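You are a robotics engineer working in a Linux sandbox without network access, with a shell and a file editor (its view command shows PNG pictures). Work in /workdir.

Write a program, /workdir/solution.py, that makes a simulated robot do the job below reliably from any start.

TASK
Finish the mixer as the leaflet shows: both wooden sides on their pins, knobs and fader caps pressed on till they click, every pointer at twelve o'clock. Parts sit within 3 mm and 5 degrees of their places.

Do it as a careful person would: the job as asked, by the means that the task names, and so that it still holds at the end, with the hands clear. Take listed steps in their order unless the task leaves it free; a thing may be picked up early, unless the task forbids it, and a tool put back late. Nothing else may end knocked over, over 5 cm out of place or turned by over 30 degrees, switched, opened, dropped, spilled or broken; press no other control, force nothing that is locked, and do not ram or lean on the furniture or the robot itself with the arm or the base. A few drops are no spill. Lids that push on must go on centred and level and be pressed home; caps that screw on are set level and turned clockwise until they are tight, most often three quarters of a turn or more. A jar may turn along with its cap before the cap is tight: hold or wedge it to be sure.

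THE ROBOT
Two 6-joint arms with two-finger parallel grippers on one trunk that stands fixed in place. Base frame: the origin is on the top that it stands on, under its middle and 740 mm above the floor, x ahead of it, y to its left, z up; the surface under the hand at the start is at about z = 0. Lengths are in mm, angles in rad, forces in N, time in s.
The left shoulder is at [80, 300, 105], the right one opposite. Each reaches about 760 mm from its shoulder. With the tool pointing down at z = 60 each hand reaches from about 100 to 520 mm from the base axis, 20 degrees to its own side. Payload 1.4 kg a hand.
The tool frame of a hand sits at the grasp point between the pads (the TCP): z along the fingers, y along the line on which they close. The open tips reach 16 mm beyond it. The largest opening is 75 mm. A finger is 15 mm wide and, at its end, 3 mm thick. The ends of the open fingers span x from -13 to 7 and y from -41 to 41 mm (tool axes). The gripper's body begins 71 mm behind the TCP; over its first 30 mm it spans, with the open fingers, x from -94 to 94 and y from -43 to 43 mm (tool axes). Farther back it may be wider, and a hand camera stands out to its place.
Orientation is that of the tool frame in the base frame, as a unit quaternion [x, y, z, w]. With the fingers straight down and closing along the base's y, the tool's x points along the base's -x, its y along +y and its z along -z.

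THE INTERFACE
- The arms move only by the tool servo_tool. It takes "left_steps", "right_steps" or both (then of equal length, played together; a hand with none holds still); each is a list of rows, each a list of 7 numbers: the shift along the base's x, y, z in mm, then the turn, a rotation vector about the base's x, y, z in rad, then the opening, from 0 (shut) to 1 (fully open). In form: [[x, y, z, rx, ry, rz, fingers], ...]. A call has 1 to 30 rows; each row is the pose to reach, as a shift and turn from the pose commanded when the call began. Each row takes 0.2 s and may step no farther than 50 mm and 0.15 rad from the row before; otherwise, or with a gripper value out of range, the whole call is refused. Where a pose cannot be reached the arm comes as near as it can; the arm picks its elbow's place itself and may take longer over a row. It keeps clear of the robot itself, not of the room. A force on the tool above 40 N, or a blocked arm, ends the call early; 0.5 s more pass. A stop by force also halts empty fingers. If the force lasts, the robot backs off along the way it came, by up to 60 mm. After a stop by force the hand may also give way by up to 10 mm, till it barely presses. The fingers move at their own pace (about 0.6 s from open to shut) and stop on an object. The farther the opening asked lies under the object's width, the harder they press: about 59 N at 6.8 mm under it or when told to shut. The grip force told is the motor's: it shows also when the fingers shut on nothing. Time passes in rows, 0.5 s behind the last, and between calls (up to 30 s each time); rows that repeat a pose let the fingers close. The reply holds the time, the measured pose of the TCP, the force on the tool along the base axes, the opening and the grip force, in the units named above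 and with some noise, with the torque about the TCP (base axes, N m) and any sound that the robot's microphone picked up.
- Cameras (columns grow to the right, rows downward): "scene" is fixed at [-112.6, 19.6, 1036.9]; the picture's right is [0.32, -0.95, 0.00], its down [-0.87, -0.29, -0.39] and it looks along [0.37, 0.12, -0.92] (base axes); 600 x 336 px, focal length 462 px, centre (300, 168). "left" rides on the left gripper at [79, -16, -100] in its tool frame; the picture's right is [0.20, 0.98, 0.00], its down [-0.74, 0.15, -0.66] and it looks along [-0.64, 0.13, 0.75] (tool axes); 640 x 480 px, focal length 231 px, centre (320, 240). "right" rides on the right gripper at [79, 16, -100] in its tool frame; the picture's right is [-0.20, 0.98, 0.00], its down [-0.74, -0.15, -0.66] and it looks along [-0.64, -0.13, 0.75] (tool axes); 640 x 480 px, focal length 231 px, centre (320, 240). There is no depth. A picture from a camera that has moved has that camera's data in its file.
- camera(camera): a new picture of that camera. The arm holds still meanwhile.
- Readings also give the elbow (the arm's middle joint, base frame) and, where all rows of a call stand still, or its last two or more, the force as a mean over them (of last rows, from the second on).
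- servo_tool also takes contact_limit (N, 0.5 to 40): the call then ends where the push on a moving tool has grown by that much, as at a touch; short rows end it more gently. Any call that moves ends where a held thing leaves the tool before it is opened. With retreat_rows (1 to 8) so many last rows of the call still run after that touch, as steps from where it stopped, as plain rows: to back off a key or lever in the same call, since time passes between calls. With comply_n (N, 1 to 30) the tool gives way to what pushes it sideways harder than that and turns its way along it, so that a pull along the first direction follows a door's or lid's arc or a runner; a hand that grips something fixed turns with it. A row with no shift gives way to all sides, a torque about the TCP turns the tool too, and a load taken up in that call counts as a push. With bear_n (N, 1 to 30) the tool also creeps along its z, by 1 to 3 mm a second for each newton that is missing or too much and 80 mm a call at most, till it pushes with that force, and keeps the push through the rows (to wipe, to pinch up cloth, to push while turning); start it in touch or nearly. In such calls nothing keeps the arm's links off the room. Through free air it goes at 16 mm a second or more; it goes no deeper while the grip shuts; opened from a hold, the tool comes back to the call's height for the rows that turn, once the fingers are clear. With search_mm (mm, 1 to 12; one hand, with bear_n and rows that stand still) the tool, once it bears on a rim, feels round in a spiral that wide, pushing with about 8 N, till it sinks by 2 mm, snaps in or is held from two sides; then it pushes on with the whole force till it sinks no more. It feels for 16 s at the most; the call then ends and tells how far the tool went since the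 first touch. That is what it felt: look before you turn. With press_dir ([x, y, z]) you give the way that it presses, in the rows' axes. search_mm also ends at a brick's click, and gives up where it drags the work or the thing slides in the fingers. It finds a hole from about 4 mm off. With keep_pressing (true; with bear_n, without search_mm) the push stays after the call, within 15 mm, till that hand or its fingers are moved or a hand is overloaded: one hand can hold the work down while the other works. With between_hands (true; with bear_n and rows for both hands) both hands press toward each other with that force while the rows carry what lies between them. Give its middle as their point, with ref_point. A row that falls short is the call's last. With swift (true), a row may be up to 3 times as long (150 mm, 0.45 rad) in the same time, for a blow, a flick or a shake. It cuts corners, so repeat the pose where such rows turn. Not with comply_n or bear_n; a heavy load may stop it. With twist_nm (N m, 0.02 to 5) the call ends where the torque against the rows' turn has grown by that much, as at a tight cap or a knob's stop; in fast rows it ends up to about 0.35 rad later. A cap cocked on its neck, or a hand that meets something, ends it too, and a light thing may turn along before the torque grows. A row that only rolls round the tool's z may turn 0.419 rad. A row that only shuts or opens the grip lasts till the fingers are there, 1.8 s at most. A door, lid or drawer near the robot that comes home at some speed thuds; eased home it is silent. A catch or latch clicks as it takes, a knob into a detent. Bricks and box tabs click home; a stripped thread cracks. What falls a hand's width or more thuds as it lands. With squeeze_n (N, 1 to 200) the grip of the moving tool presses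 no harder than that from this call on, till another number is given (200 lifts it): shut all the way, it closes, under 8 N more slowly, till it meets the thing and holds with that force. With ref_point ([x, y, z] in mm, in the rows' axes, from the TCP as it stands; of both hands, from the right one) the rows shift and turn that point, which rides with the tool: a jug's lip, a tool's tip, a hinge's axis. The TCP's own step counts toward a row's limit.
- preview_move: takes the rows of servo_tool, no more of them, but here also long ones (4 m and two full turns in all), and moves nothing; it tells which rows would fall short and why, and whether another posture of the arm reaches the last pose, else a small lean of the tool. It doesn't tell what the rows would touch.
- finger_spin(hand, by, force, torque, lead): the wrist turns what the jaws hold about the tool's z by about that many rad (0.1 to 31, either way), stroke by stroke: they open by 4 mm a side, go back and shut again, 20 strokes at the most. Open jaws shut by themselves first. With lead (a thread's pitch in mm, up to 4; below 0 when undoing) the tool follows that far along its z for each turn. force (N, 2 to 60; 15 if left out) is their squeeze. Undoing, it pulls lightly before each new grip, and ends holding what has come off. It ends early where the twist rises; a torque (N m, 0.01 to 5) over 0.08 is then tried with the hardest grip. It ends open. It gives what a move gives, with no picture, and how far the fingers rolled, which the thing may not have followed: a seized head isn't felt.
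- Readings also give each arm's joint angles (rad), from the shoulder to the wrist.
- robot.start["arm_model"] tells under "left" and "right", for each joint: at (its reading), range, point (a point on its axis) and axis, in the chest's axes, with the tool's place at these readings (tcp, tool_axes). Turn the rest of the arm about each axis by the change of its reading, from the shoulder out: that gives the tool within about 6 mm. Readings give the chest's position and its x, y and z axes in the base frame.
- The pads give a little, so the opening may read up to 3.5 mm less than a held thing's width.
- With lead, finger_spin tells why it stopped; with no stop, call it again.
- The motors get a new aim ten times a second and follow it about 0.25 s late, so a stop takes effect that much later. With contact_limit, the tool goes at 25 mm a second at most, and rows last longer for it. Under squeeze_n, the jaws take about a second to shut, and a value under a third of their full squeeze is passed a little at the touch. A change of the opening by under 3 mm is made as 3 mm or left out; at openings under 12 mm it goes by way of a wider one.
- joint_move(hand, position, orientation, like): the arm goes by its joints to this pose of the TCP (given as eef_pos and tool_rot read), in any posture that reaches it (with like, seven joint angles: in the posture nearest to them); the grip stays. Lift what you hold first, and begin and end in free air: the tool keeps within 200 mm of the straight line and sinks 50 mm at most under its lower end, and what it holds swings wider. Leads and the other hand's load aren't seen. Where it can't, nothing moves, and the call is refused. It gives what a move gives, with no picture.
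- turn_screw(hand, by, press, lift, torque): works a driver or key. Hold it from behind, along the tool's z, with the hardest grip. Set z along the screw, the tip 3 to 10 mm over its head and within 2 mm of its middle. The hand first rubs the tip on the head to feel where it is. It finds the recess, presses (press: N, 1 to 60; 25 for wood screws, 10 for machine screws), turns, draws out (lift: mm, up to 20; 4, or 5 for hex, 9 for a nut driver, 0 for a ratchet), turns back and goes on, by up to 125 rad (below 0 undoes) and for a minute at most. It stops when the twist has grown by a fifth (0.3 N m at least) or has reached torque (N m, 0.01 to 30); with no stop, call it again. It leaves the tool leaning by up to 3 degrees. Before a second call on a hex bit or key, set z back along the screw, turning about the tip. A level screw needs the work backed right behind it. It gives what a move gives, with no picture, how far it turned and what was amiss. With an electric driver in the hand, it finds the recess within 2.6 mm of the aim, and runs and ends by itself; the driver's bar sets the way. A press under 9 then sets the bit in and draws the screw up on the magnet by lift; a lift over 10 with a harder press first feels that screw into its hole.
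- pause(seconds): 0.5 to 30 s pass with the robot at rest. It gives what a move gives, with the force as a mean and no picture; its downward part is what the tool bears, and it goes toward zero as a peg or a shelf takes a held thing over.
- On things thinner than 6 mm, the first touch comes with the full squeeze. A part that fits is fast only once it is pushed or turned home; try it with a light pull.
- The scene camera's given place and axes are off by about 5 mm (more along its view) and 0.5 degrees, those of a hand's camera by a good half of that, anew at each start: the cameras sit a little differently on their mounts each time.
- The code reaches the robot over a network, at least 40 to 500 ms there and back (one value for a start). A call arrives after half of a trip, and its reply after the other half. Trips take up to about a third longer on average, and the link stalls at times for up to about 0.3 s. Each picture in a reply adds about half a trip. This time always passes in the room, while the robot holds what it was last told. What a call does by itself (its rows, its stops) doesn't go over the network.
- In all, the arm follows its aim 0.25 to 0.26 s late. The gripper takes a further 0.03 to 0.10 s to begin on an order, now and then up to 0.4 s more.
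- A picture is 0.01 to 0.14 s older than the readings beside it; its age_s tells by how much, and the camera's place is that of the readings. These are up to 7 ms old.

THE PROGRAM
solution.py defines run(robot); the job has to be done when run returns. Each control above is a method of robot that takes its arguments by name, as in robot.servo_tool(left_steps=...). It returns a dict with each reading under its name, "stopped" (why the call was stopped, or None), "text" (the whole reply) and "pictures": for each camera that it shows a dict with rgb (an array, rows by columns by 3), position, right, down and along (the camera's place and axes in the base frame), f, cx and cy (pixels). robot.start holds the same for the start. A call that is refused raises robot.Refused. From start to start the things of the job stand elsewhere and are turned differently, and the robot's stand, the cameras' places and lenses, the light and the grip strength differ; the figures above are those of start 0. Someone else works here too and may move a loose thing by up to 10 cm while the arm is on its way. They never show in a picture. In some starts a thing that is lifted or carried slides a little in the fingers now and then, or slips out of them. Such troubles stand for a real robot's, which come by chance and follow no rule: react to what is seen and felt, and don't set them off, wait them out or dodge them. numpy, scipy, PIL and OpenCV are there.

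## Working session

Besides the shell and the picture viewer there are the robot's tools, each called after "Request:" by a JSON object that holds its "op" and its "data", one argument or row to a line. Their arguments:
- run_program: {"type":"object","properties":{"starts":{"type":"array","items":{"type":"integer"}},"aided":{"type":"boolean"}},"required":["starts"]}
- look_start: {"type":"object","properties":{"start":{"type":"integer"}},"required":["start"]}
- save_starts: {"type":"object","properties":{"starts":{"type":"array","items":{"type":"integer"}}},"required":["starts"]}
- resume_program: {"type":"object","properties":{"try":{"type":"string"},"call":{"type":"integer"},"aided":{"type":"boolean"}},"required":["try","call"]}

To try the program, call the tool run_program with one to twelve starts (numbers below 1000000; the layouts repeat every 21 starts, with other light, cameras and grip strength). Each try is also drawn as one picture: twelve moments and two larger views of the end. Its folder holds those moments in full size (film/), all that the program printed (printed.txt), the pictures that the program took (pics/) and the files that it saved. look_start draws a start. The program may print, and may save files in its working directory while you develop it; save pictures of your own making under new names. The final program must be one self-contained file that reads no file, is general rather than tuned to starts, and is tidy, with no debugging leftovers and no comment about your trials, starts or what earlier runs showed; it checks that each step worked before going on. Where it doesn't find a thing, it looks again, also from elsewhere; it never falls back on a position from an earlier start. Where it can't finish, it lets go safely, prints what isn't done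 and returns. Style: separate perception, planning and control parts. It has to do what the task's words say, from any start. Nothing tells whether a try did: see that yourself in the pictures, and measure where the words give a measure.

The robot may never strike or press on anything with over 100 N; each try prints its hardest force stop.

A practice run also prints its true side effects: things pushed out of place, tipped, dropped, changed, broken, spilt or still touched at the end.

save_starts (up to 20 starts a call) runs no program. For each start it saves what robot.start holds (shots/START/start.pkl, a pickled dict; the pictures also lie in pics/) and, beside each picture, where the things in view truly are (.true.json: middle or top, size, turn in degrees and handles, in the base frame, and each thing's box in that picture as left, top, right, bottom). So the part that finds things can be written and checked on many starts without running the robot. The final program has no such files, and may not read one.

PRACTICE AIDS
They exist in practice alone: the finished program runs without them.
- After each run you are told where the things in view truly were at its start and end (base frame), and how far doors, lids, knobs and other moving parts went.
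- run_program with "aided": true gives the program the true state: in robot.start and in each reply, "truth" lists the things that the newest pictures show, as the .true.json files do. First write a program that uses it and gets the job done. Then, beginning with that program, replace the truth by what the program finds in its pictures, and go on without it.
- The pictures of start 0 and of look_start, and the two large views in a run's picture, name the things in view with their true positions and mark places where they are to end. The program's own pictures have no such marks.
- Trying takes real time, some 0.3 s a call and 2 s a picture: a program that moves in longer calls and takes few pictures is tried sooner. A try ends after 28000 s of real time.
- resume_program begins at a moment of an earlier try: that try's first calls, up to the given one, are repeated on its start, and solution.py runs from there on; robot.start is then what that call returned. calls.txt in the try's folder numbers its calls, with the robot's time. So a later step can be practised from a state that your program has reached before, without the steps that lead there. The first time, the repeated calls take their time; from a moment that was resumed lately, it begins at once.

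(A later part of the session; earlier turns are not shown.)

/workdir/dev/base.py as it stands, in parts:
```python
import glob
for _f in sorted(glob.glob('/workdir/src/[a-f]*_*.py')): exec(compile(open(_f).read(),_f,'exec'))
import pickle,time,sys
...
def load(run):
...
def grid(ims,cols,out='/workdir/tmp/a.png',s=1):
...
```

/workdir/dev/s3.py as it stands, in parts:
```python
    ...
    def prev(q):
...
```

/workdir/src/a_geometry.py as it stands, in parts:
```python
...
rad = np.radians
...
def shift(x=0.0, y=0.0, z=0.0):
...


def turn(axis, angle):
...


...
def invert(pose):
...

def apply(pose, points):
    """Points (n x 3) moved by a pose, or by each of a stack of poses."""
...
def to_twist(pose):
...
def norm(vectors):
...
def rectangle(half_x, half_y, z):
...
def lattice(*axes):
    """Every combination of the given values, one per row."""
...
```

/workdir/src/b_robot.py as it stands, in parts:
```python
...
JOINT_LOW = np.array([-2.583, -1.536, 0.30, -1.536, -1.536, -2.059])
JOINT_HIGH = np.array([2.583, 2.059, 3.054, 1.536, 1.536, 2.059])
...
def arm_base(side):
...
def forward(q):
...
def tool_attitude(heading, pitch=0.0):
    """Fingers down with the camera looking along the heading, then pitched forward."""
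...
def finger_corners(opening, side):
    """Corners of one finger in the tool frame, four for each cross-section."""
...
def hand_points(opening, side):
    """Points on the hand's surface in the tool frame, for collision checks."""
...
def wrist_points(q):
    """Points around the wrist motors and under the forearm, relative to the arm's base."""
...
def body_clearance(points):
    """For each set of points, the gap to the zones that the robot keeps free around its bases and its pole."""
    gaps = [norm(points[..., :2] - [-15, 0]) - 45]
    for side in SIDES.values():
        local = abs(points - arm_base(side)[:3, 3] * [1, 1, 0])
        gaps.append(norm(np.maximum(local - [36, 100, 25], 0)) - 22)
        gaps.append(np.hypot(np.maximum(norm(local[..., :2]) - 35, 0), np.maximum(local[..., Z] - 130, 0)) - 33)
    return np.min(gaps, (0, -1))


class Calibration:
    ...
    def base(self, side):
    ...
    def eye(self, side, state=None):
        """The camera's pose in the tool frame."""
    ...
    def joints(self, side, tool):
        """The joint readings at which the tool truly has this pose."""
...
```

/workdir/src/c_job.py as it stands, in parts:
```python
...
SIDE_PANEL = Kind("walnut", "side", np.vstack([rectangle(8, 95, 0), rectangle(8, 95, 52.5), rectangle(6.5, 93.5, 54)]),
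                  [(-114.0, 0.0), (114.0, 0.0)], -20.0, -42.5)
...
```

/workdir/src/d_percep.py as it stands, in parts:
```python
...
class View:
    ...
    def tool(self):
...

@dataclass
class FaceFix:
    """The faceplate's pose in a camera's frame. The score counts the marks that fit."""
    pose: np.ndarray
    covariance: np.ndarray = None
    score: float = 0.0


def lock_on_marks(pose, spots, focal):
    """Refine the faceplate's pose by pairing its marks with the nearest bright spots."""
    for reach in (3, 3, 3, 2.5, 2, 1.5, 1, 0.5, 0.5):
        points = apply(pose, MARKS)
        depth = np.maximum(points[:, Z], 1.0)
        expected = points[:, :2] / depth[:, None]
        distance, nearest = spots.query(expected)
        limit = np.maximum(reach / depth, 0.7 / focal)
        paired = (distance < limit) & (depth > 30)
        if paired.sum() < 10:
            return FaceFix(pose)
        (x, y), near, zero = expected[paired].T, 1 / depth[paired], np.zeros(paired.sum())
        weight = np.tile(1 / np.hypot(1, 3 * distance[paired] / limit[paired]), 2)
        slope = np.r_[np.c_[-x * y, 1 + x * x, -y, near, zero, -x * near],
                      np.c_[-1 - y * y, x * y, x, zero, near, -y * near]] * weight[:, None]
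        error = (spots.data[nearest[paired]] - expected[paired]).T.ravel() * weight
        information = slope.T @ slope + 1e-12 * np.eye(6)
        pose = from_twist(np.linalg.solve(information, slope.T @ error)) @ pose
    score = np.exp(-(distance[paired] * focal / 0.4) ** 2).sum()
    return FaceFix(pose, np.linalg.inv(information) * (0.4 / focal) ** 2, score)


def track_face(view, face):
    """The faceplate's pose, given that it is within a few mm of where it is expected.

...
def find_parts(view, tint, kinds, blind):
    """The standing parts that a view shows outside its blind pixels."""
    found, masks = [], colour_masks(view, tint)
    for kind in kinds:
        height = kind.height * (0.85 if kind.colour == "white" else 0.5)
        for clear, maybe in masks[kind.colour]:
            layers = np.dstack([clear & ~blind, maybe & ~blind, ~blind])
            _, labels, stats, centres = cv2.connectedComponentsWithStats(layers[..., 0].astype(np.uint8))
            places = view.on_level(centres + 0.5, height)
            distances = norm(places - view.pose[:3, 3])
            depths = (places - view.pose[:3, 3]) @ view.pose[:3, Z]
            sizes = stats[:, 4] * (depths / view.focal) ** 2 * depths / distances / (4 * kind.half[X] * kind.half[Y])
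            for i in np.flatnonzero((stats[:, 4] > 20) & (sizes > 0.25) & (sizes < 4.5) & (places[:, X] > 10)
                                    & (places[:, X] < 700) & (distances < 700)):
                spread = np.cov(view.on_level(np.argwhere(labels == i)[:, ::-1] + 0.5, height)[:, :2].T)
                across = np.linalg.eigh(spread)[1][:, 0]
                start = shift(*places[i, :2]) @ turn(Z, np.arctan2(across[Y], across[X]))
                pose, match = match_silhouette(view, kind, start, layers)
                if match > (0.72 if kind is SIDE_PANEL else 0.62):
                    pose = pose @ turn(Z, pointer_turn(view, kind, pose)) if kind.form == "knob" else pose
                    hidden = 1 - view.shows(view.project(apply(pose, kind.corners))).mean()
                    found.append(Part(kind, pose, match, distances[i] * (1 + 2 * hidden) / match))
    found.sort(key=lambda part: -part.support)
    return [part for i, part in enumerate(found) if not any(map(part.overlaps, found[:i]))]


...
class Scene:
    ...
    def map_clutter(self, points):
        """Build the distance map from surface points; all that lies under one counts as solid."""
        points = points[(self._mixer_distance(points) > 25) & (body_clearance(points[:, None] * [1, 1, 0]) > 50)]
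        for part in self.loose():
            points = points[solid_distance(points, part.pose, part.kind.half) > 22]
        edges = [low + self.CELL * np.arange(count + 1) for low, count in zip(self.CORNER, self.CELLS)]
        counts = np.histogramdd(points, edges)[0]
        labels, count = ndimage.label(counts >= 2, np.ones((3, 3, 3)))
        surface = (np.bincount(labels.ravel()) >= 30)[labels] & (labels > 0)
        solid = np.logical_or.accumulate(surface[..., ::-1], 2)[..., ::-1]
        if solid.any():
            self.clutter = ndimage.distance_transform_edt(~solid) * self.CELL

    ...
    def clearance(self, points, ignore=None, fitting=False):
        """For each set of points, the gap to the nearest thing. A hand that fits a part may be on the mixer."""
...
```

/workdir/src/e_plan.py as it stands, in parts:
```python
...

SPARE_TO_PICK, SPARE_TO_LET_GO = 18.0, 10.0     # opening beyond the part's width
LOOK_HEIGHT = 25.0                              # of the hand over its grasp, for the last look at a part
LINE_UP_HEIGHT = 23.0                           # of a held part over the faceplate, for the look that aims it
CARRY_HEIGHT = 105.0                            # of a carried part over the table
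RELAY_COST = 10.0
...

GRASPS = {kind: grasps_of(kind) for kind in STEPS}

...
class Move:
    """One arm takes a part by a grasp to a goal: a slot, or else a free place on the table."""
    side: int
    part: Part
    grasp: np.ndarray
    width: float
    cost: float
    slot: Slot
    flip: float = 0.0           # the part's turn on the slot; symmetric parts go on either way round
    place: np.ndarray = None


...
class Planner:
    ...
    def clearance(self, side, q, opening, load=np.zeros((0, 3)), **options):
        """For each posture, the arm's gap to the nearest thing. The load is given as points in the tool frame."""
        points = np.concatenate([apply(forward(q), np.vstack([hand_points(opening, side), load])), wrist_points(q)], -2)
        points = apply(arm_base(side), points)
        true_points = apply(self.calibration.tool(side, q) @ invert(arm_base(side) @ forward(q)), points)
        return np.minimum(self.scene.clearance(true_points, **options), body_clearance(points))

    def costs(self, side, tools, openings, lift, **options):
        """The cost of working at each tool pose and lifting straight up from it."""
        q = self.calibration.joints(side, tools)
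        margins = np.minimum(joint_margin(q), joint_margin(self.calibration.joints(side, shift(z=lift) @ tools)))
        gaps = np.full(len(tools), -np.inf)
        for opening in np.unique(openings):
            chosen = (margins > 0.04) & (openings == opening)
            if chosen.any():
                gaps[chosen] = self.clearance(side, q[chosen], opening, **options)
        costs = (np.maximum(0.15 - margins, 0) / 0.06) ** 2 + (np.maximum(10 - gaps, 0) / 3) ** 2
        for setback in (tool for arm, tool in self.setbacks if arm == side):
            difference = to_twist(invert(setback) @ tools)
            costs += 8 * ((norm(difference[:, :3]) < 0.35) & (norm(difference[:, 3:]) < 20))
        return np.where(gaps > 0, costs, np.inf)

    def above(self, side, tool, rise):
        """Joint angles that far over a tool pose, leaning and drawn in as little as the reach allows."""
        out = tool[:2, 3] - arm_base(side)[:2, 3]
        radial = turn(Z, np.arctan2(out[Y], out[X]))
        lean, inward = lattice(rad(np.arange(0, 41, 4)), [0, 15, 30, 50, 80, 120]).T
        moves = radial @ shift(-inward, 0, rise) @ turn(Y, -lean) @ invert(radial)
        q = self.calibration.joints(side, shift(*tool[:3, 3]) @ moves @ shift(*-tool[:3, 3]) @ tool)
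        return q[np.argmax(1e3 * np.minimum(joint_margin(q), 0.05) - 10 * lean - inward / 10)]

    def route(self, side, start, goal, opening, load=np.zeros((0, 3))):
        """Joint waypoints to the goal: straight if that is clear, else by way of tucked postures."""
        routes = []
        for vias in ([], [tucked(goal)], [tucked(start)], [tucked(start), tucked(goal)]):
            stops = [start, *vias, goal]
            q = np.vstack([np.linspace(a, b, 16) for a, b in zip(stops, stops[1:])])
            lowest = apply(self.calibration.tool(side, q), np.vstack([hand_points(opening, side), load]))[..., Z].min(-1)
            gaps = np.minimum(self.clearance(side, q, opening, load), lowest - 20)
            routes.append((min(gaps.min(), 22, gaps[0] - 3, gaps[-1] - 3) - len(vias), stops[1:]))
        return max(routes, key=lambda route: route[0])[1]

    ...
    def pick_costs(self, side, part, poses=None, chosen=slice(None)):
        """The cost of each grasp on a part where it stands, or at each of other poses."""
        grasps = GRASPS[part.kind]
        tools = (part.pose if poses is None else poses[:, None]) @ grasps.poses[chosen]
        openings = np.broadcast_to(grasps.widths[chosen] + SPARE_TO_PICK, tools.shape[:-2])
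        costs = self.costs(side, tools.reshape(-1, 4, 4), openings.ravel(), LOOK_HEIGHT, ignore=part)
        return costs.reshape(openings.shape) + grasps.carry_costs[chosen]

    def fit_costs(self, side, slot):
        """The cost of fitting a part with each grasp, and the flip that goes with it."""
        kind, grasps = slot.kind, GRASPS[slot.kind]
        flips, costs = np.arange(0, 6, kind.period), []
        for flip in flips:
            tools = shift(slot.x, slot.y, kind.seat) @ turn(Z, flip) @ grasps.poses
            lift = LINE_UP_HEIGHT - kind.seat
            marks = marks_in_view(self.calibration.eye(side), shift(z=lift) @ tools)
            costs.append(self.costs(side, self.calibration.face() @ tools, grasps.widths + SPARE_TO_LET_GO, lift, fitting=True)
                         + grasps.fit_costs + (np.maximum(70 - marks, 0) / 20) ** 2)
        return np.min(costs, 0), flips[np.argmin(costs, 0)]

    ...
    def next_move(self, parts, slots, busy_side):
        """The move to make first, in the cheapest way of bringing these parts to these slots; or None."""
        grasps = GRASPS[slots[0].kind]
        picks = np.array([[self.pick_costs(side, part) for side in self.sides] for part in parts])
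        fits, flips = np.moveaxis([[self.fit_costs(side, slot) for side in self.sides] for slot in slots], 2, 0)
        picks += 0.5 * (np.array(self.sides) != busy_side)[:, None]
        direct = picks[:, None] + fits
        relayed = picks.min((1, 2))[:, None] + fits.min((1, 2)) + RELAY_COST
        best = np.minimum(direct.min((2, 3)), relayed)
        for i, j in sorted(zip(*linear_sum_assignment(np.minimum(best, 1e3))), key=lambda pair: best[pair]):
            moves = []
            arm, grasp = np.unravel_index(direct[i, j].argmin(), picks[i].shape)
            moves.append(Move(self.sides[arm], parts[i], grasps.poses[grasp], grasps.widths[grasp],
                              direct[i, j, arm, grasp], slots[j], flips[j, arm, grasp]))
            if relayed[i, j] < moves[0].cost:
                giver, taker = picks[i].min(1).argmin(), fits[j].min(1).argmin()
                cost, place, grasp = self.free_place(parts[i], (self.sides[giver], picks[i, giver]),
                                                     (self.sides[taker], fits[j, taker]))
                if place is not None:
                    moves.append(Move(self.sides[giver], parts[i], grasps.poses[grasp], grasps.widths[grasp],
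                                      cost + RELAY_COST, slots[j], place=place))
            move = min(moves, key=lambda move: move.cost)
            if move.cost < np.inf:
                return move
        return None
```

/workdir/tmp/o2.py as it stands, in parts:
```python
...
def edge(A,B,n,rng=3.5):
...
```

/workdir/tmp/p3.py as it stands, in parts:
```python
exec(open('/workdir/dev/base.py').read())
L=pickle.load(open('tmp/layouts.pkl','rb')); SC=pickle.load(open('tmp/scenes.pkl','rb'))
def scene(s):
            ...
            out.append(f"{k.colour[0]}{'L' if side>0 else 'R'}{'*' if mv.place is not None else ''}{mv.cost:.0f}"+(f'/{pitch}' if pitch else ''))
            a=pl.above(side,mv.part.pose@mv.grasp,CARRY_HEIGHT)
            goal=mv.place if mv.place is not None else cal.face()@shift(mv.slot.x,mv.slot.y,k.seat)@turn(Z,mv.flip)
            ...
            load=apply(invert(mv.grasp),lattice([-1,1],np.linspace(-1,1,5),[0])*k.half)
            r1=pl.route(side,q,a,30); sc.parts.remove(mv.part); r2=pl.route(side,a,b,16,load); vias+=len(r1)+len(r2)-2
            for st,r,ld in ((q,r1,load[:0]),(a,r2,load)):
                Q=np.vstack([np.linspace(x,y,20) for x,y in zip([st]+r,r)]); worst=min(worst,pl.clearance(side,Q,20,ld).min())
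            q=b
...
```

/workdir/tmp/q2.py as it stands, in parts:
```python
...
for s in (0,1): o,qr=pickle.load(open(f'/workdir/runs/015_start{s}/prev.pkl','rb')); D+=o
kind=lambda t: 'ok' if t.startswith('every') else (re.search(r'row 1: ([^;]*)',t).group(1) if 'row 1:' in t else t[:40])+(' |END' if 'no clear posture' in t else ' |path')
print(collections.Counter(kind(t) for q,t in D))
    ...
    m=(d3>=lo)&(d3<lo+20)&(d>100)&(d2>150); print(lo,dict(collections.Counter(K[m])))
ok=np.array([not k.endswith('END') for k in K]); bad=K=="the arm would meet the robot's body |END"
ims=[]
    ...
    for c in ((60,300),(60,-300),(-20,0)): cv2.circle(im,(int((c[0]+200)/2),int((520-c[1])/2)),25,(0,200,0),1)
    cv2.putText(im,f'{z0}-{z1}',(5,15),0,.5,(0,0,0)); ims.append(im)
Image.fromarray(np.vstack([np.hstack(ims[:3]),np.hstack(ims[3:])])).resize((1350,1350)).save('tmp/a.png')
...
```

Request:
{"op": "run_program", "data": {
  "starts": [0,1],
  "aided": true
}}

```text
start 0: the program ran to its end; ended at 37 s after 453 calls; force stops 0; side effects: none; picture: runs/016_start0/film.png
truly, at the start (base frame, mm): mixer middle [351.0, 87.0, 31.0], turned -89.0 degrees; walnut side panel middle [294.0, 243.0, 27.0], turned -90.0 degrees; walnut side panel middle [197.0, -29.0, 27.0], turned -175.0 degrees; red mixer knob middle [276.0, 321.0, 9.0], turned 143.0 degrees; red mixer knob middle [265.0, -239.0, 9.0], turned 38.0 degrees; red mixer knob middle [419.0, 375.0, 9.0], turned 169.0 degrees; red mixer knob middle [124.0, -181.0, 9.0], turned 9.0 degrees; blue mixer knob middle [339.0, 361.0, 9.0], turned -157.0 degrees; blue mixer knob middle [462.0, -94.0, 9.0], turned -134.0 degrees; blue mixer knob middle [332.0, -238.0, 9.0], turned 19.0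 degrees; blue mixer knob middle [371.0, 314.0, 9.0], turned 164.0 degrees; yellow mixer knob middle [276.0, -102.0, 9.0], turned -39.0 degrees; white fader cap middle [185.0, 433.0, 7.0], turned 145.0 degrees; white fader cap middle [392.0, -222.0, 7.0], turned 157.0 degrees; white fader cap middle [167.0, 240.0, 7.0], turned -101.0 degrees; white fader cap middle [403.0, -101.0, 7.0], turned 80.0 degrees
truly, at the end (base frame, mm): mixer middle [351.0, 87.0, 31.0], turned -89.0 degrees; walnut side panel middle [294.0, 243.0, 27.0], turned -90.0 degrees; walnut side panel middle [197.0, -29.0, 27.0], turned -175.0 degrees; red mixer knob middle [276.0, 321.0, 9.0], turned 143.0 degrees; red mixer knob middle [265.0, -239.0, 9.0], turned 38.0 degrees; red mixer knob middle [419.0, 375.0, 9.0], turned 169.0 degrees; red mixer knob middle [124.0, -181.0, 9.0], turned 9.0 degrees; blue mixer knob middle [339.0, 361.0, 9.0], turned -157.0 degrees; blue mixer knob middle [462.0, -94.0, 9.0], turned -134.0 degrees; blue mixer knob middle [332.0, -238.0, 9.0], turned 19.0 degrees; blue mixer knob middle [371.0, 314.0, 9.0], turned 164.0 degrees; yellow mixer knob middle [276.0, -102.0, 9.0], turned -39.0 degrees; white fader cap middle [392.0, -222.0, 7.0], turned 157.0 degrees; white fader cap middle [167.0, 240.0, 7.0], turned -101.0 degrees; white fader cap middle [403.0, -101.0, 7.0], turned 80.0 degrees; green fader cap middle [468.0, 273.0, 7.0], turned -122.0 degrees

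start 1: the program ran to its end; ended at 120 s after 453 calls; force stops 0; side effects: none; picture: runs/016_start1/film.png
truly, at the start (base frame, mm): mixer middle [327.0, 20.0, 31.0], turned -90.0 degrees; walnut side panel middle [252.0, 171.0, 27.0], turned -91.0 degrees; walnut side panel middle [518.0, -253.0, 27.0], turned 94.0 degrees; red mixer knob middle [150.0, 98.0, 9.0], turned 51.0 degrees; red mixer knob middle [338.0, -246.0, 9.0], turned -104.0 degrees; red mixer knob middle [135.0, 31.0, 9.0], turned 161.0 degrees; blue mixer knob middle [372.0, 300.0, 9.0], turned 54.0 degrees; blue mixer knob middle [327.0, -135.0, 9.0], turned 154.0 degrees; blue mixer knob middle [190.0, -235.0, 9.0], turned -96.0 degrees; blue mixer knob middle [369.0, 213.0, 9.0], turned -164.0 degrees; yellow mixer knob middle [274.0, -149.0, 9.0], turned -30.0 degrees; white fader cap middle [294.0, 364.0, 7.0], turned 12.0 degrees; white fader cap middle [420.0, -172.0, 7.0], turned -5.0 degrees; white fader cap middle [282.0, 216.0, 7.0], turned -5.0 degrees; white fader cap middle [460.0, -134.0, 7.0], turned 29.0 degrees; green fader cap middle [280.0, 263.0, 7.0], turned 12.0 degrees
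truly, at the end (base frame, mm): mixer middle [327.0, 20.0, 31.0], turned -90.0 degrees; walnut side panel middle [252.0, 171.0, 27.0], turned -91.0 degrees; walnut side panel middle [518.0, -253.0, 27.0], turned 94.0 degrees; red mixer knob middle [150.0, 98.0, 9.0], turned 51.0 degrees; red mixer knob middle [338.0, -246.0, 9.0], turned -104.0 degrees; red mixer knob middle [245.0, 348.0, 9.0], turned -1.0 degrees; red mixer knob middle [135.0, 31.0, 9.0], turned 161.0 degrees; blue mixer knob middle [372.0, 300.0, 9.0], turned 54.0 degrees; blue mixer knob middle [327.0, -135.0, 9.0], turned 154.0 degrees; blue mixer knob middle [190.0, -235.0, 9.0], turned -96.0 degrees; blue mixer knob middle [369.0, 213.0, 9.0], turned -164.0 degrees; yellow mixer knob middle [274.0, -149.0, 9.0], turned -30.0 degrees; white fader cap middle [294.0, 364.0, 7.0], turned 12.0 degrees; white fader cap middle [420.0, -172.0, 7.0], turned -5.0 degrees; white fader cap middle [282.0, 216.0, 7.0], turned -5.0 degrees; white fader cap middle [460.0, -134.0, 7.0], turned 29.0 degrees
```

```bash
cd /workdir; cat > tmp/q3.py <<'E'
exec(open('/workdir/dev/base.py').read())
import collections,re
D=[]
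for r in ('016_start0','016_start1','015_start0','015_start1'): D+=pickle.load(open(f'/workdir/runs/{r}/prev.pkl','rb'))[0]
kind=lambda t: 'ok' if t.startswith('every') else (re.search(r'row 1: ([^;]*)',t).group(1) if 'row 1:' in t else t[:40])+(' |END' if 'no clear posture' in t else ' |path')
print(collections.Counter(kind(t) for q,t in D[:900]))
Q=np.array([q for q,t in D]); K=np.array([kind(t) for q,t in D]); ok=np.array([not k.endswith('END') for k in K]); bad=K=="the arm would meet the robot's body |END"
H=hand_points(33,1); P=apply(arm_base(1),np.concatenate([apply(forward(Q),H),wrist_points(Q)],1))
g=body_clearance(P)
for lo in range(-24,12,3): m=(g>=lo)&(g<lo+3); print(lo,(m&ok).sum(),(m&bad).sum())
ims=[]
for z0,z1 in ((-5,12),(12,30),(30,50),(50,75),(75,100),(100,135),(135,170),(170,230)):
    im=np.full((600,360,3),255,np.uint8)
    for m,col in ((bad,(255,170,170)),(ok,(0,0,160))):
        p=P[m].reshape(-1,3); p=p[(p[:,2]>z0)&(p[:,2]<=z1)]; p[:,1]=abs(p[:,1])
        u=((p[:,0]+20)*2).astype(int); v=((450-p[:,1])*2).astype(int); k=(u>=0)&(u<360)&(v>=0)&(v<600); im[v[k],u[k]]=col
    cv2.rectangle(im,(88,100),(232,500),(0,200,0)); cv2.circle(im,(160,300),70,(0,200,0)); cv2.putText(im,f'{z0}-{z1}',(5,15),0,.5,(0,0,0)); ims.append(im)
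grid(ims,4); pickle.dump((Q,ok,bad),open('tmp/prev.pkl','wb'))
E
python3 tmp/q3.py
```

```text
Counter({"the arm would meet the robot's body |END": 547, 'ok': 250, "the arm would meet the robot's body |path": 54, 'the arm would meet the other arm |END': 27, 'joint 6 at its end (1 is at the shoulder) |END': 18, 'joint 6 at its end (1 is at the shoulder) |path': 3, "the arm can't take that pose from this posture |END": 1})
-24 7 214
-21 11 131
-18 16 106
-15 17 80
-12 31 56
-9 41 37
-6 46 34
-3 67 21
0 69 5
3 86 2
6 59 2
9 22 1
```

View /workdir/tmp/a.png

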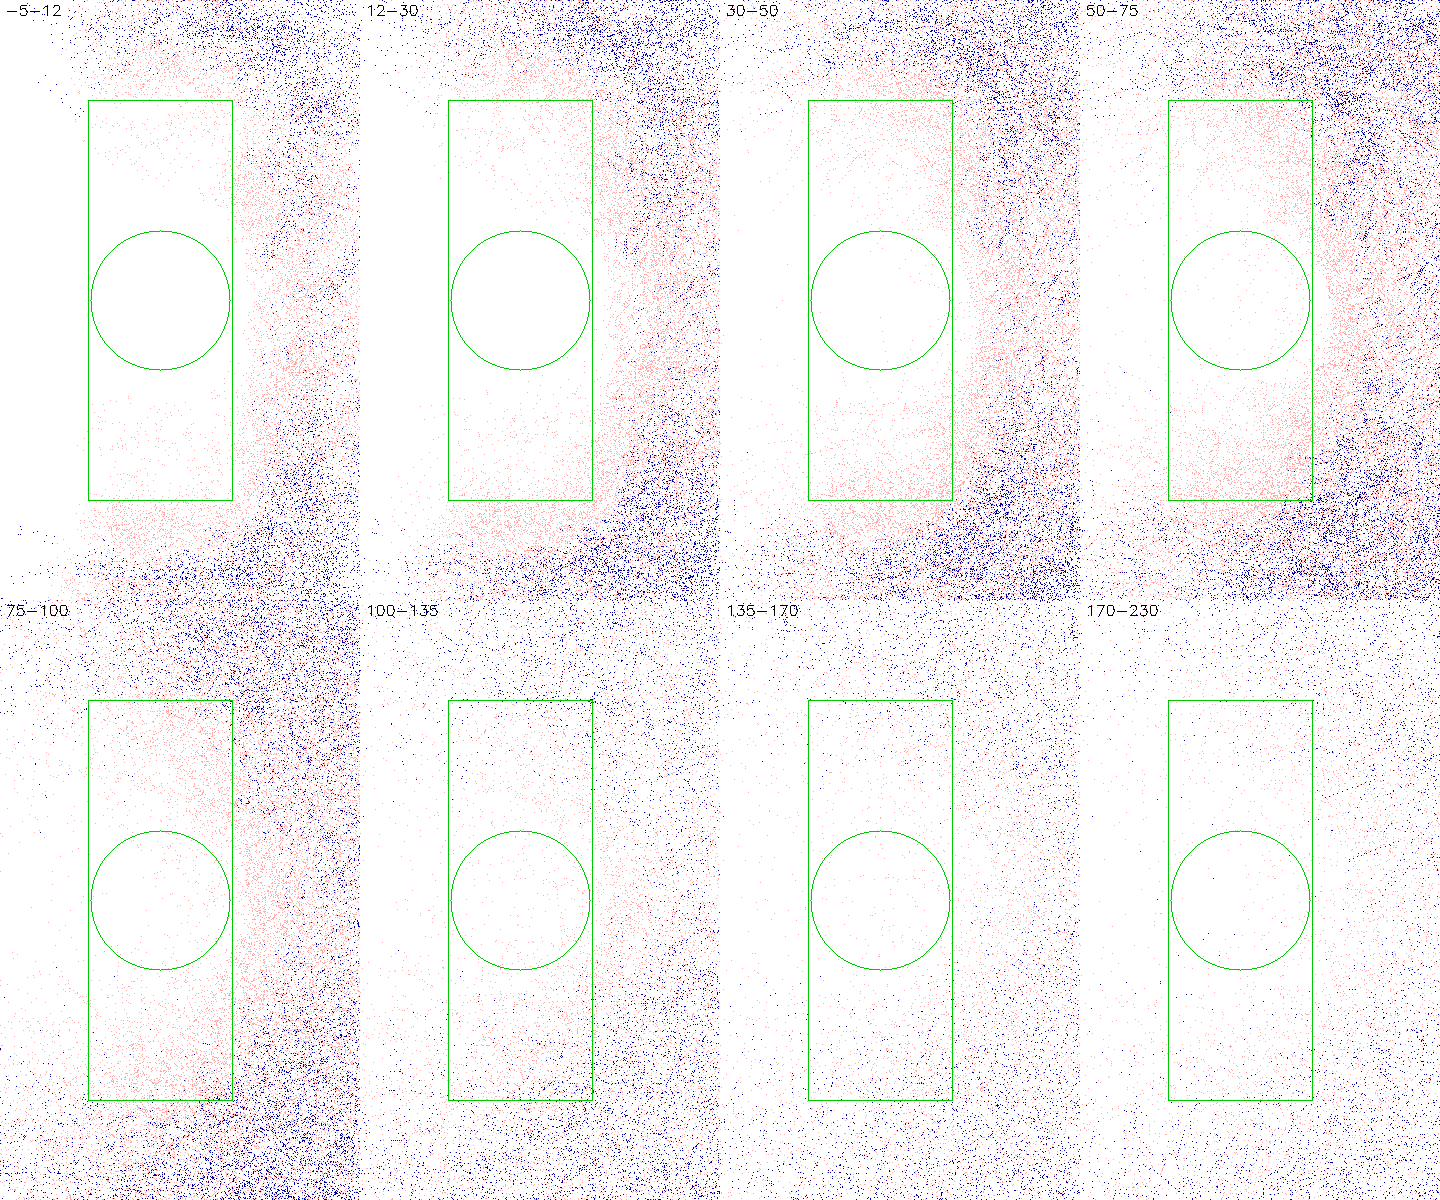

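```bash
cd /workdir; cat > tmp/q4.py <<'E'
exec(open('/workdir/dev/base.py').read())
from scipy.optimize import minimize
Q,ok,bad=pickle.load(open('tmp/prev.pkl','rb')); H=hand_points(33,1)
P=apply(arm_base(1),np.concatenate([apply(forward(Q),H),wrist_points(Q)],1)); g=body_clearance(P); k=(ok|bad)&(g<25)&(g>-35); P,ok,bad=P[k].astype(np.float32),ok[k],bad[k]
grp=np.r_[np.where(H[:,0]>60,2,np.where(H[:,2]<-120,3,np.where(H[:,2]<-70.5,1,np.where(H[:,2]>-15,5,0)))),np.full(P.shape[1]-len(H),4)]
loc=np.stack([abs(P[...,0]-60),abs(abs(P[...,1])-300),P[...,2]],-1); pole=norm(P[...,:2]-[-15,0]).min(1)-45; rr=norm(loc[...,:2])
def model(t,groups):
    a=np.sqrt(np.maximum(loc[...,0]-t[5],0)**2+np.maximum(loc[...,1]-t[0],0)**2+np.maximum(loc[...,2]-t[1],0)**2)-t[2]
    b=np.hypot(rr,np.maximum(loc[...,2]-t[3],0))-t[4]
    d=np.minimum(a,b)
    if groups: d=d-np.r_[0,t[6:11]][grp]
    return np.minimum(d.min(1),pole)
def loss(t,groups):
    m=model(t,groups); return np.log1p(np.exp(np.clip(m[bad],-20,8)/1.5)).sum()+np.log1p(np.exp(np.clip(-m[ok],-20,8)/1.5)).sum()
for groups in (0,1):
    t=np.r_[70,25,55,110,62,5,0,0,0,0,0.][:11 if groups else 6]
    for sc in (10,4):
        t=minimize(loss,t,(groups,),method='Nelder-Mead',options=dict(maxfev=500,initial_simplex=t+sc*np.eye(len(t)+1,len(t),-1))).x
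    m=model(t,groups); print(t.round(1),round(loss(t,groups)),[(lo,int(((m>=lo)&(m<lo+2)&ok).sum()),int(((m>=lo)&(m<lo+2)&bad).sum())) for lo in range(-12,12,2)])
E
time python3 tmp/q4.py
```

```text
[ 77.1  39.8  36.8 130.   59.    6.8] 470 [(-12, 9, 70), (-10, 7, 76), (-8, 8, 69), (-6, 12, 41), (-4, 11, 52), (-2, 26, 24), (0, 38, 24), (2, 40, 8), (4, 47, 5), (6, 43, 5), (8, 49, 0), (10, 44, 0)]
[ 69.8  36.1  47.2 138.7  59.4  -1.1   3.3  -8.2  -3.5  13.8  -3.9] 409 [(-12, 3, 62), (-10, 5, 59), (-8, 5, 66), (-6, 13, 52), (-4, 15, 40), (-2, 18, 28), (0, 40, 21), (2, 33, 9), (4, 52, 4), (6, 46, 3), (8, 44, 2), (10, 38, 1)]
real	0m10.243s
user	0m10.337s
sys	0m0.091s
```

```bash
cd /workdir; python3 - <<'E'
p='src/b_robot.py'; s=open(p).read()
a=s.index("        gaps.append(norm(np.maximum(local - [36, 100, 25]"); b=s.index("    return np.min(gaps, (0, -1))")
s=s[:a]+'''        gaps.append(norm(np.maximum(local - [7, 77, 40], 0)) - 37)
        gaps.append(np.hypot(norm(local[..., :2]), np.maximum(local[..., Z] - 130, 0)) - 59)
'''+s[b:]
s=s.replace('"""For each set of points, the gap to the zones that the robot keeps free around its bases and its pole."""','"""For each set of points, the rough gap to the zones that the robot keeps free around its bases and pole."""')
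open(p,'w').write(s)
p='src/d_percep.py'; s=open(p).read()
s=s.replace("(places[:, X] > 10)","(places[:, X] > -45)").replace("[1, 1, 0]) > 50)","[1, 1, 0]) > 58)")
open(p,'w').write(s)
p='src/e_plan.py'; s=open(p).read()
a=s.index("@dataclass\nclass Grasps"); b=s.index("GRASPS = {")
s=s[:a]+'''@dataclass
class Grasps:
    """Ways to hold a kind of part: the tool's pose in the part's frame, the opening to take it with, and costs."""
    poses: np.ndarray
    openings: np.ndarray
    carry_costs: np.ndarray
    fit_costs: np.ndarray


def grasps_of(kind):
    """Knobs and caps are held with the fingertips level with their undersides, sides by their top edge.

    A grasp that is askew or far off the middle will do to move a part, but not to fit it.
    """
    pitches, spares = rad([0, -12, 12, -24, 24, 34]), [18, 11]
    if kind is SIDE_PANEL:
        options, tips = lattice(rad([90, 270]), pitches, spares, [-15, 15, -45, 45, -75, 75]), kind.height - 10
    else:
        options, tips = lattice(rad(np.arange(0, 360, 15)), pitches, spares, [0]), 0
    heading, pitch, spare, offset = options.T
    attitude = tool_attitude(0, pitch)
    lowest = apply(attitude, finger_corners(0, 1).reshape(-1, 3))[..., Z].min(-1)
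    pads = apply(attitude, [[0, 0, 9]])[:, 0, X]
    widths = np.ptp(apply(turn(Z, -heading), kind.corners)[..., Y], axis=-1).round()
    askew = (abs(np.sin(2 * heading)) > 0.1) & (kind.form == "cap")
    carry_costs = (pitch / rad(24)) ** 2 + (offset / 50) ** 2 + (widths > widths.min() + 2) + 3 * askew + 2 * (spare < 18)
    fit_costs = np.where(askew | (abs(offset) > 20), np.inf, (np.maximum(pitch, 0) / rad(12)) ** 2 + 3 * (offset > 0))
    poses = turn(Z, heading) @ shift(offset - pads, 0, tips - lowest) @ attitude
    return Grasps(poses, widths + spare, carry_costs, fit_costs)


'''+s[b:]
s=s.replace("SPARE_TO_PICK, SPARE_TO_LET_GO = 18.0, 10.0     # opening beyond the part's width\n","")
s=s.replace('''LOOK_HEIGHT = 25.0                              # of''','''LOOK_HEIGHT = 25.0          # of''').replace("LINE_UP_HEIGHT = 23.0                           # of","LINE_UP_HEIGHT = 23.0       # of").replace("CARRY_HEIGHT = 105.0                            # of","CARRY_HEIGHT = 105.0        # of")
s=s.replace("    width: float\n","    opening: float\n").replace("grasps.widths[chosen] + SPARE_TO_PICK","grasps.openings[chosen]").replace("grasps.widths + SPARE_TO_LET_GO","np.minimum(grasps.openings, grasps.openings.min() + 10)").replace("grasps.widths[grasp]","grasps.openings[grasp]")
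s=s.replace("return np.minimum(self.scene.clearance(true_points, **options), body_clearance(points))","return np.minimum(self.scene.clearance(true_points, **options), body_clearance(points) / 2 + 5)")
s=s.replace('''            costs += 8 * ((norm(difference[:, :3]) < 0.35) & (norm(difference[:, 3:]) < 20))
''','''            near = norm(difference[:, 3:]) < 15
            costs += near * (4 * (norm(difference[:, :3]) < 0.35) + 30 * (norm(difference[:, :3]) < 0.1))
''')
open(p,'w').write(s)
E
sed -i 's/pl.route(side,q,a,30)/pl.route(side,q,a,mv.opening)/; s/print(s,pl.sides,f.*/print(s,pl.sides,f"{time.time()-t0:.0f}s vias {vias} gap {worst:.0f}:"," ".join(o for o in out if "*" in o or "FAIL" in o or float(o[2:].split("\/")[0])>4),flush=True)/' tmp/p3.py
(python3 tmp/p3.py 0 1 2 3 4 5 6 7 8 9 10 > tmp/o1.txt 2>&1 &  python3 tmp/p3.py 11 12 13 14 15 16 17 18 19 20 > tmp/o2.txt 2>&1; wait); cat tmp/o1.txt tmp/o2.txt; grep -rh "out of reach" runs/*/printed.txt | cut -c1-400 | head -3; python3 -c "
import pickle
o=pickle.load(open('runs/016_start0/prev.pkl','rb'))[0]
for q,t in o[:4]: print(t[:300])"
```

```text
0 [1, -1] 5s vias 0 gap 24: bR6/24 gL9
1 [1, -1] 6s vias 1 gap 14: bR5 yR7
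2 [1, -1] 5s vias 0 gap 18: rL6/24
3 [1, -1] 5s vias 1 gap 29: 
4 [1, -1] 5s vias 1 gap 26: bL8/-12
Traceback (most recent call last):
  File "/workdir/tmp/p3.py", line 26, in <module>
    b=pl.above(side,goal@mv.grasp,CARRY_HEIGHT-goal[Z,3]); assert min(joint_margin(a),joint_margin(b))>0.02
                                                                  ^^^^^^^^^^^^^^^^^^^^^^^^^^^^^^^^^^^^^^^^^
AssertionError
11 [1, -1] 5s vias 0 gap 14: rR5/-24
12 [1, -1] 5s vias 0 gap 11: 
13 [1, -1] 6s vias 1 gap 9: 
14 [1, -1] 6s vias 0 gap 21: wR9/-12
15 [1, -1] 5s vias 0 gap 18: 
16 [1, -1] 6s vias 2 gap 8: wL*19/12 yL5
17 [1, -1] 5s vias 0 gap 22: 
18 [1, -1] 5s vias 0 gap 17: 
19 [1, -1] 4s vias 0 gap 24: rR9/-12 gR5/-12
20 [1, -1] 6s vias 2 gap -10: rR10/12
left hand out of reach, approached as far as the arm can: row 1 (row 1: joint 4 at its end (1 is at the shoulder); short by 8.0 mm and 0.0 rad)
r at [ 299.8 -141.2  274.7] lag [-1.932  6.92  -9.913] dq [  40.  -41.   58. -162.  -31. -157.] F [-3.3, 3.0, -3.0] op 75.0  53.7 ['right hand out of reach, approached as far as the arm can: row 6 (row 6: joint 4 at its end (1 is at the shoulder); short by 8.0 mm and 0.017 rad)']
left hand would fall short: row 1 (row 1: the arm would meet the robot's body; short by 31.0 mm and 0.227 rad; no clear posture reaches the last pose from here; it does with the tool turned by [-0.017, 0.506, -0.105] rad about the base axes)
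left hand would fall short: row 1 (row 1: the arm would meet the robot's body; short by 25.0 mm and 0.052 rad; no clear posture reaches the last pose from here; it does with the tool turned by [-0.436, 0.279, 0.0] rad about the base axes)
left hand would fall short: row 1 (row 1: the arm would meet the robot's body; short by 30.0 mm and 0.122 rad; no clear posture reaches the last pose from here; it does with the tool turned by [-0.279, 0.419, 0.105] rad about the base axes)
left hand would fall short: row 1 (row 1: the arm would meet the robot's body; short by 84.0 mm and 0.209 rad; no clear posture reaches the last pose from here)
```

```bash
cd /workdir; python3 - <<'E'
p='src/e_plan.py'; s=open(p).read()
a=s.index("    def above("); b=s.index("    def route(")
s=s[:a]+'''    def above(self, side, tool, rise, opening):
        """Joint angles that far over a tool pose, leaning and shifted as little as reach and room allow."""
        out = tool[:2, 3] - arm_base(side)[:2, 3]
        radial = turn(Z, np.arctan2(out[Y], out[X]))
        lean, outward = lattice(rad(np.arange(-12, 41, 4)), [0, 20, 45, -15, -30, -50, -80, -120]).T
        moves = radial @ shift(outward, 0, rise) @ turn(Y, -lean) @ invert(radial)
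        q = self.calibration.joints(side, shift(*tool[:3, 3]) @ moves @ shift(*-tool[:3, 3]) @ tool)
        q = np.clip(q[np.isfinite(q).all(-1)], JOINT_LOW + 0.05, JOINT_HIGH - 0.05)
        errors = to_twist(invert(shift(z=rise) @ tool) @ self.calibration.tool(side, q))
        too_low = np.maximum(tool[Z, 3] + rise - self.calibration.tool(side, q)[:, Z, 3], 0)
        return q[np.argmin(10 * norm(errors[:, :3]) + norm(errors[:, 3:]) / 10 + too_low / 2
                           + np.maximum(12 - self.clearance(side, q, opening), 0))]

'''+s[b:]
open(p,'w').write(s)
E
sed -i 's/CARRY_HEIGHT)$/CARRY_HEIGHT,mv.opening)/; s/CARRY_HEIGHT-goal\[Z,3\])/CARRY_HEIGHT-goal[Z,3],20)/; s/worst=min(worst,pl.clearance(side,Q,20,ld).min())/g=pl.clearance(side,Q,20,ld); worst=min(worst,g.min()); g.min()<5 and print("  tight",k.name,len(r),len(ld),g[::3].round(),st,r[-1])/' tmp/p3.py
(python3 tmp/p3.py 0 1 2 3 4 5 6 7 8 9 10 > tmp/o1.txt 2>&1 &  python3 tmp/p3.py 11 12 13 14 15 16 17 18 19 20 > tmp/o2.txt 2>&1; wait); cat tmp/o1.txt tmp/o2.txt
```

```text
0 [1, -1] 5s vias 0 gap 24: bR6/24 gL9
1 [1, -1] 6s vias 1 gap 14: bR5 yR7
2 [1, -1] 5s vias 0 gap 18: rL6/24
3 [1, -1] 5s vias 1 gap 29: 
4 [1, -1] 5s vias 1 gap 27: bL8/-12
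5 [1, -1] 6s vias 3 gap 12: wL12/-24 rL6/-12 bR5
6 [1, -1] 5s vias 2 gap 24: 
7 [1, -1] 6s vias 0 gap 14: 
8 [1, -1] 5s vias 1 gap 12: 
9 [-1] 3s vias 0 gap 29: wR10/34
10 [1, -1] 7s vias 0 gap 17: gL*23/12
11 [1, -1] 5s vias 0 gap 14: rR5/-24
12 [1, -1] 5s vias 0 gap 11: 
13 [1, -1] 5s vias 1 gap 9: 
14 [1, -1] 6s vias 0 gap 21: wR9/-12
15 [1, -1] 6s vias 0 gap 18: 
16 [1, -1] 6s vias 2 gap 8: wL*19/12 yL5
17 [1, -1] 5s vias 0 gap 22: 
18 [1, -1] 6s vias 0 gap 17: 
19 [1, -1] 5s vias 0 gap 24: rR9/-12 gR5/-12
  tight red knob 1 0 [14. -3. -9. 13. 32. 40. 31.] [ 1.28  0.42  1.34  1.45 -0.01 -1.24] [ 1.32 -0.58  2.23  1.34 -0.14 -0.73]
20 [1, -1] 7s vias 2 gap -9: rR10/12
```

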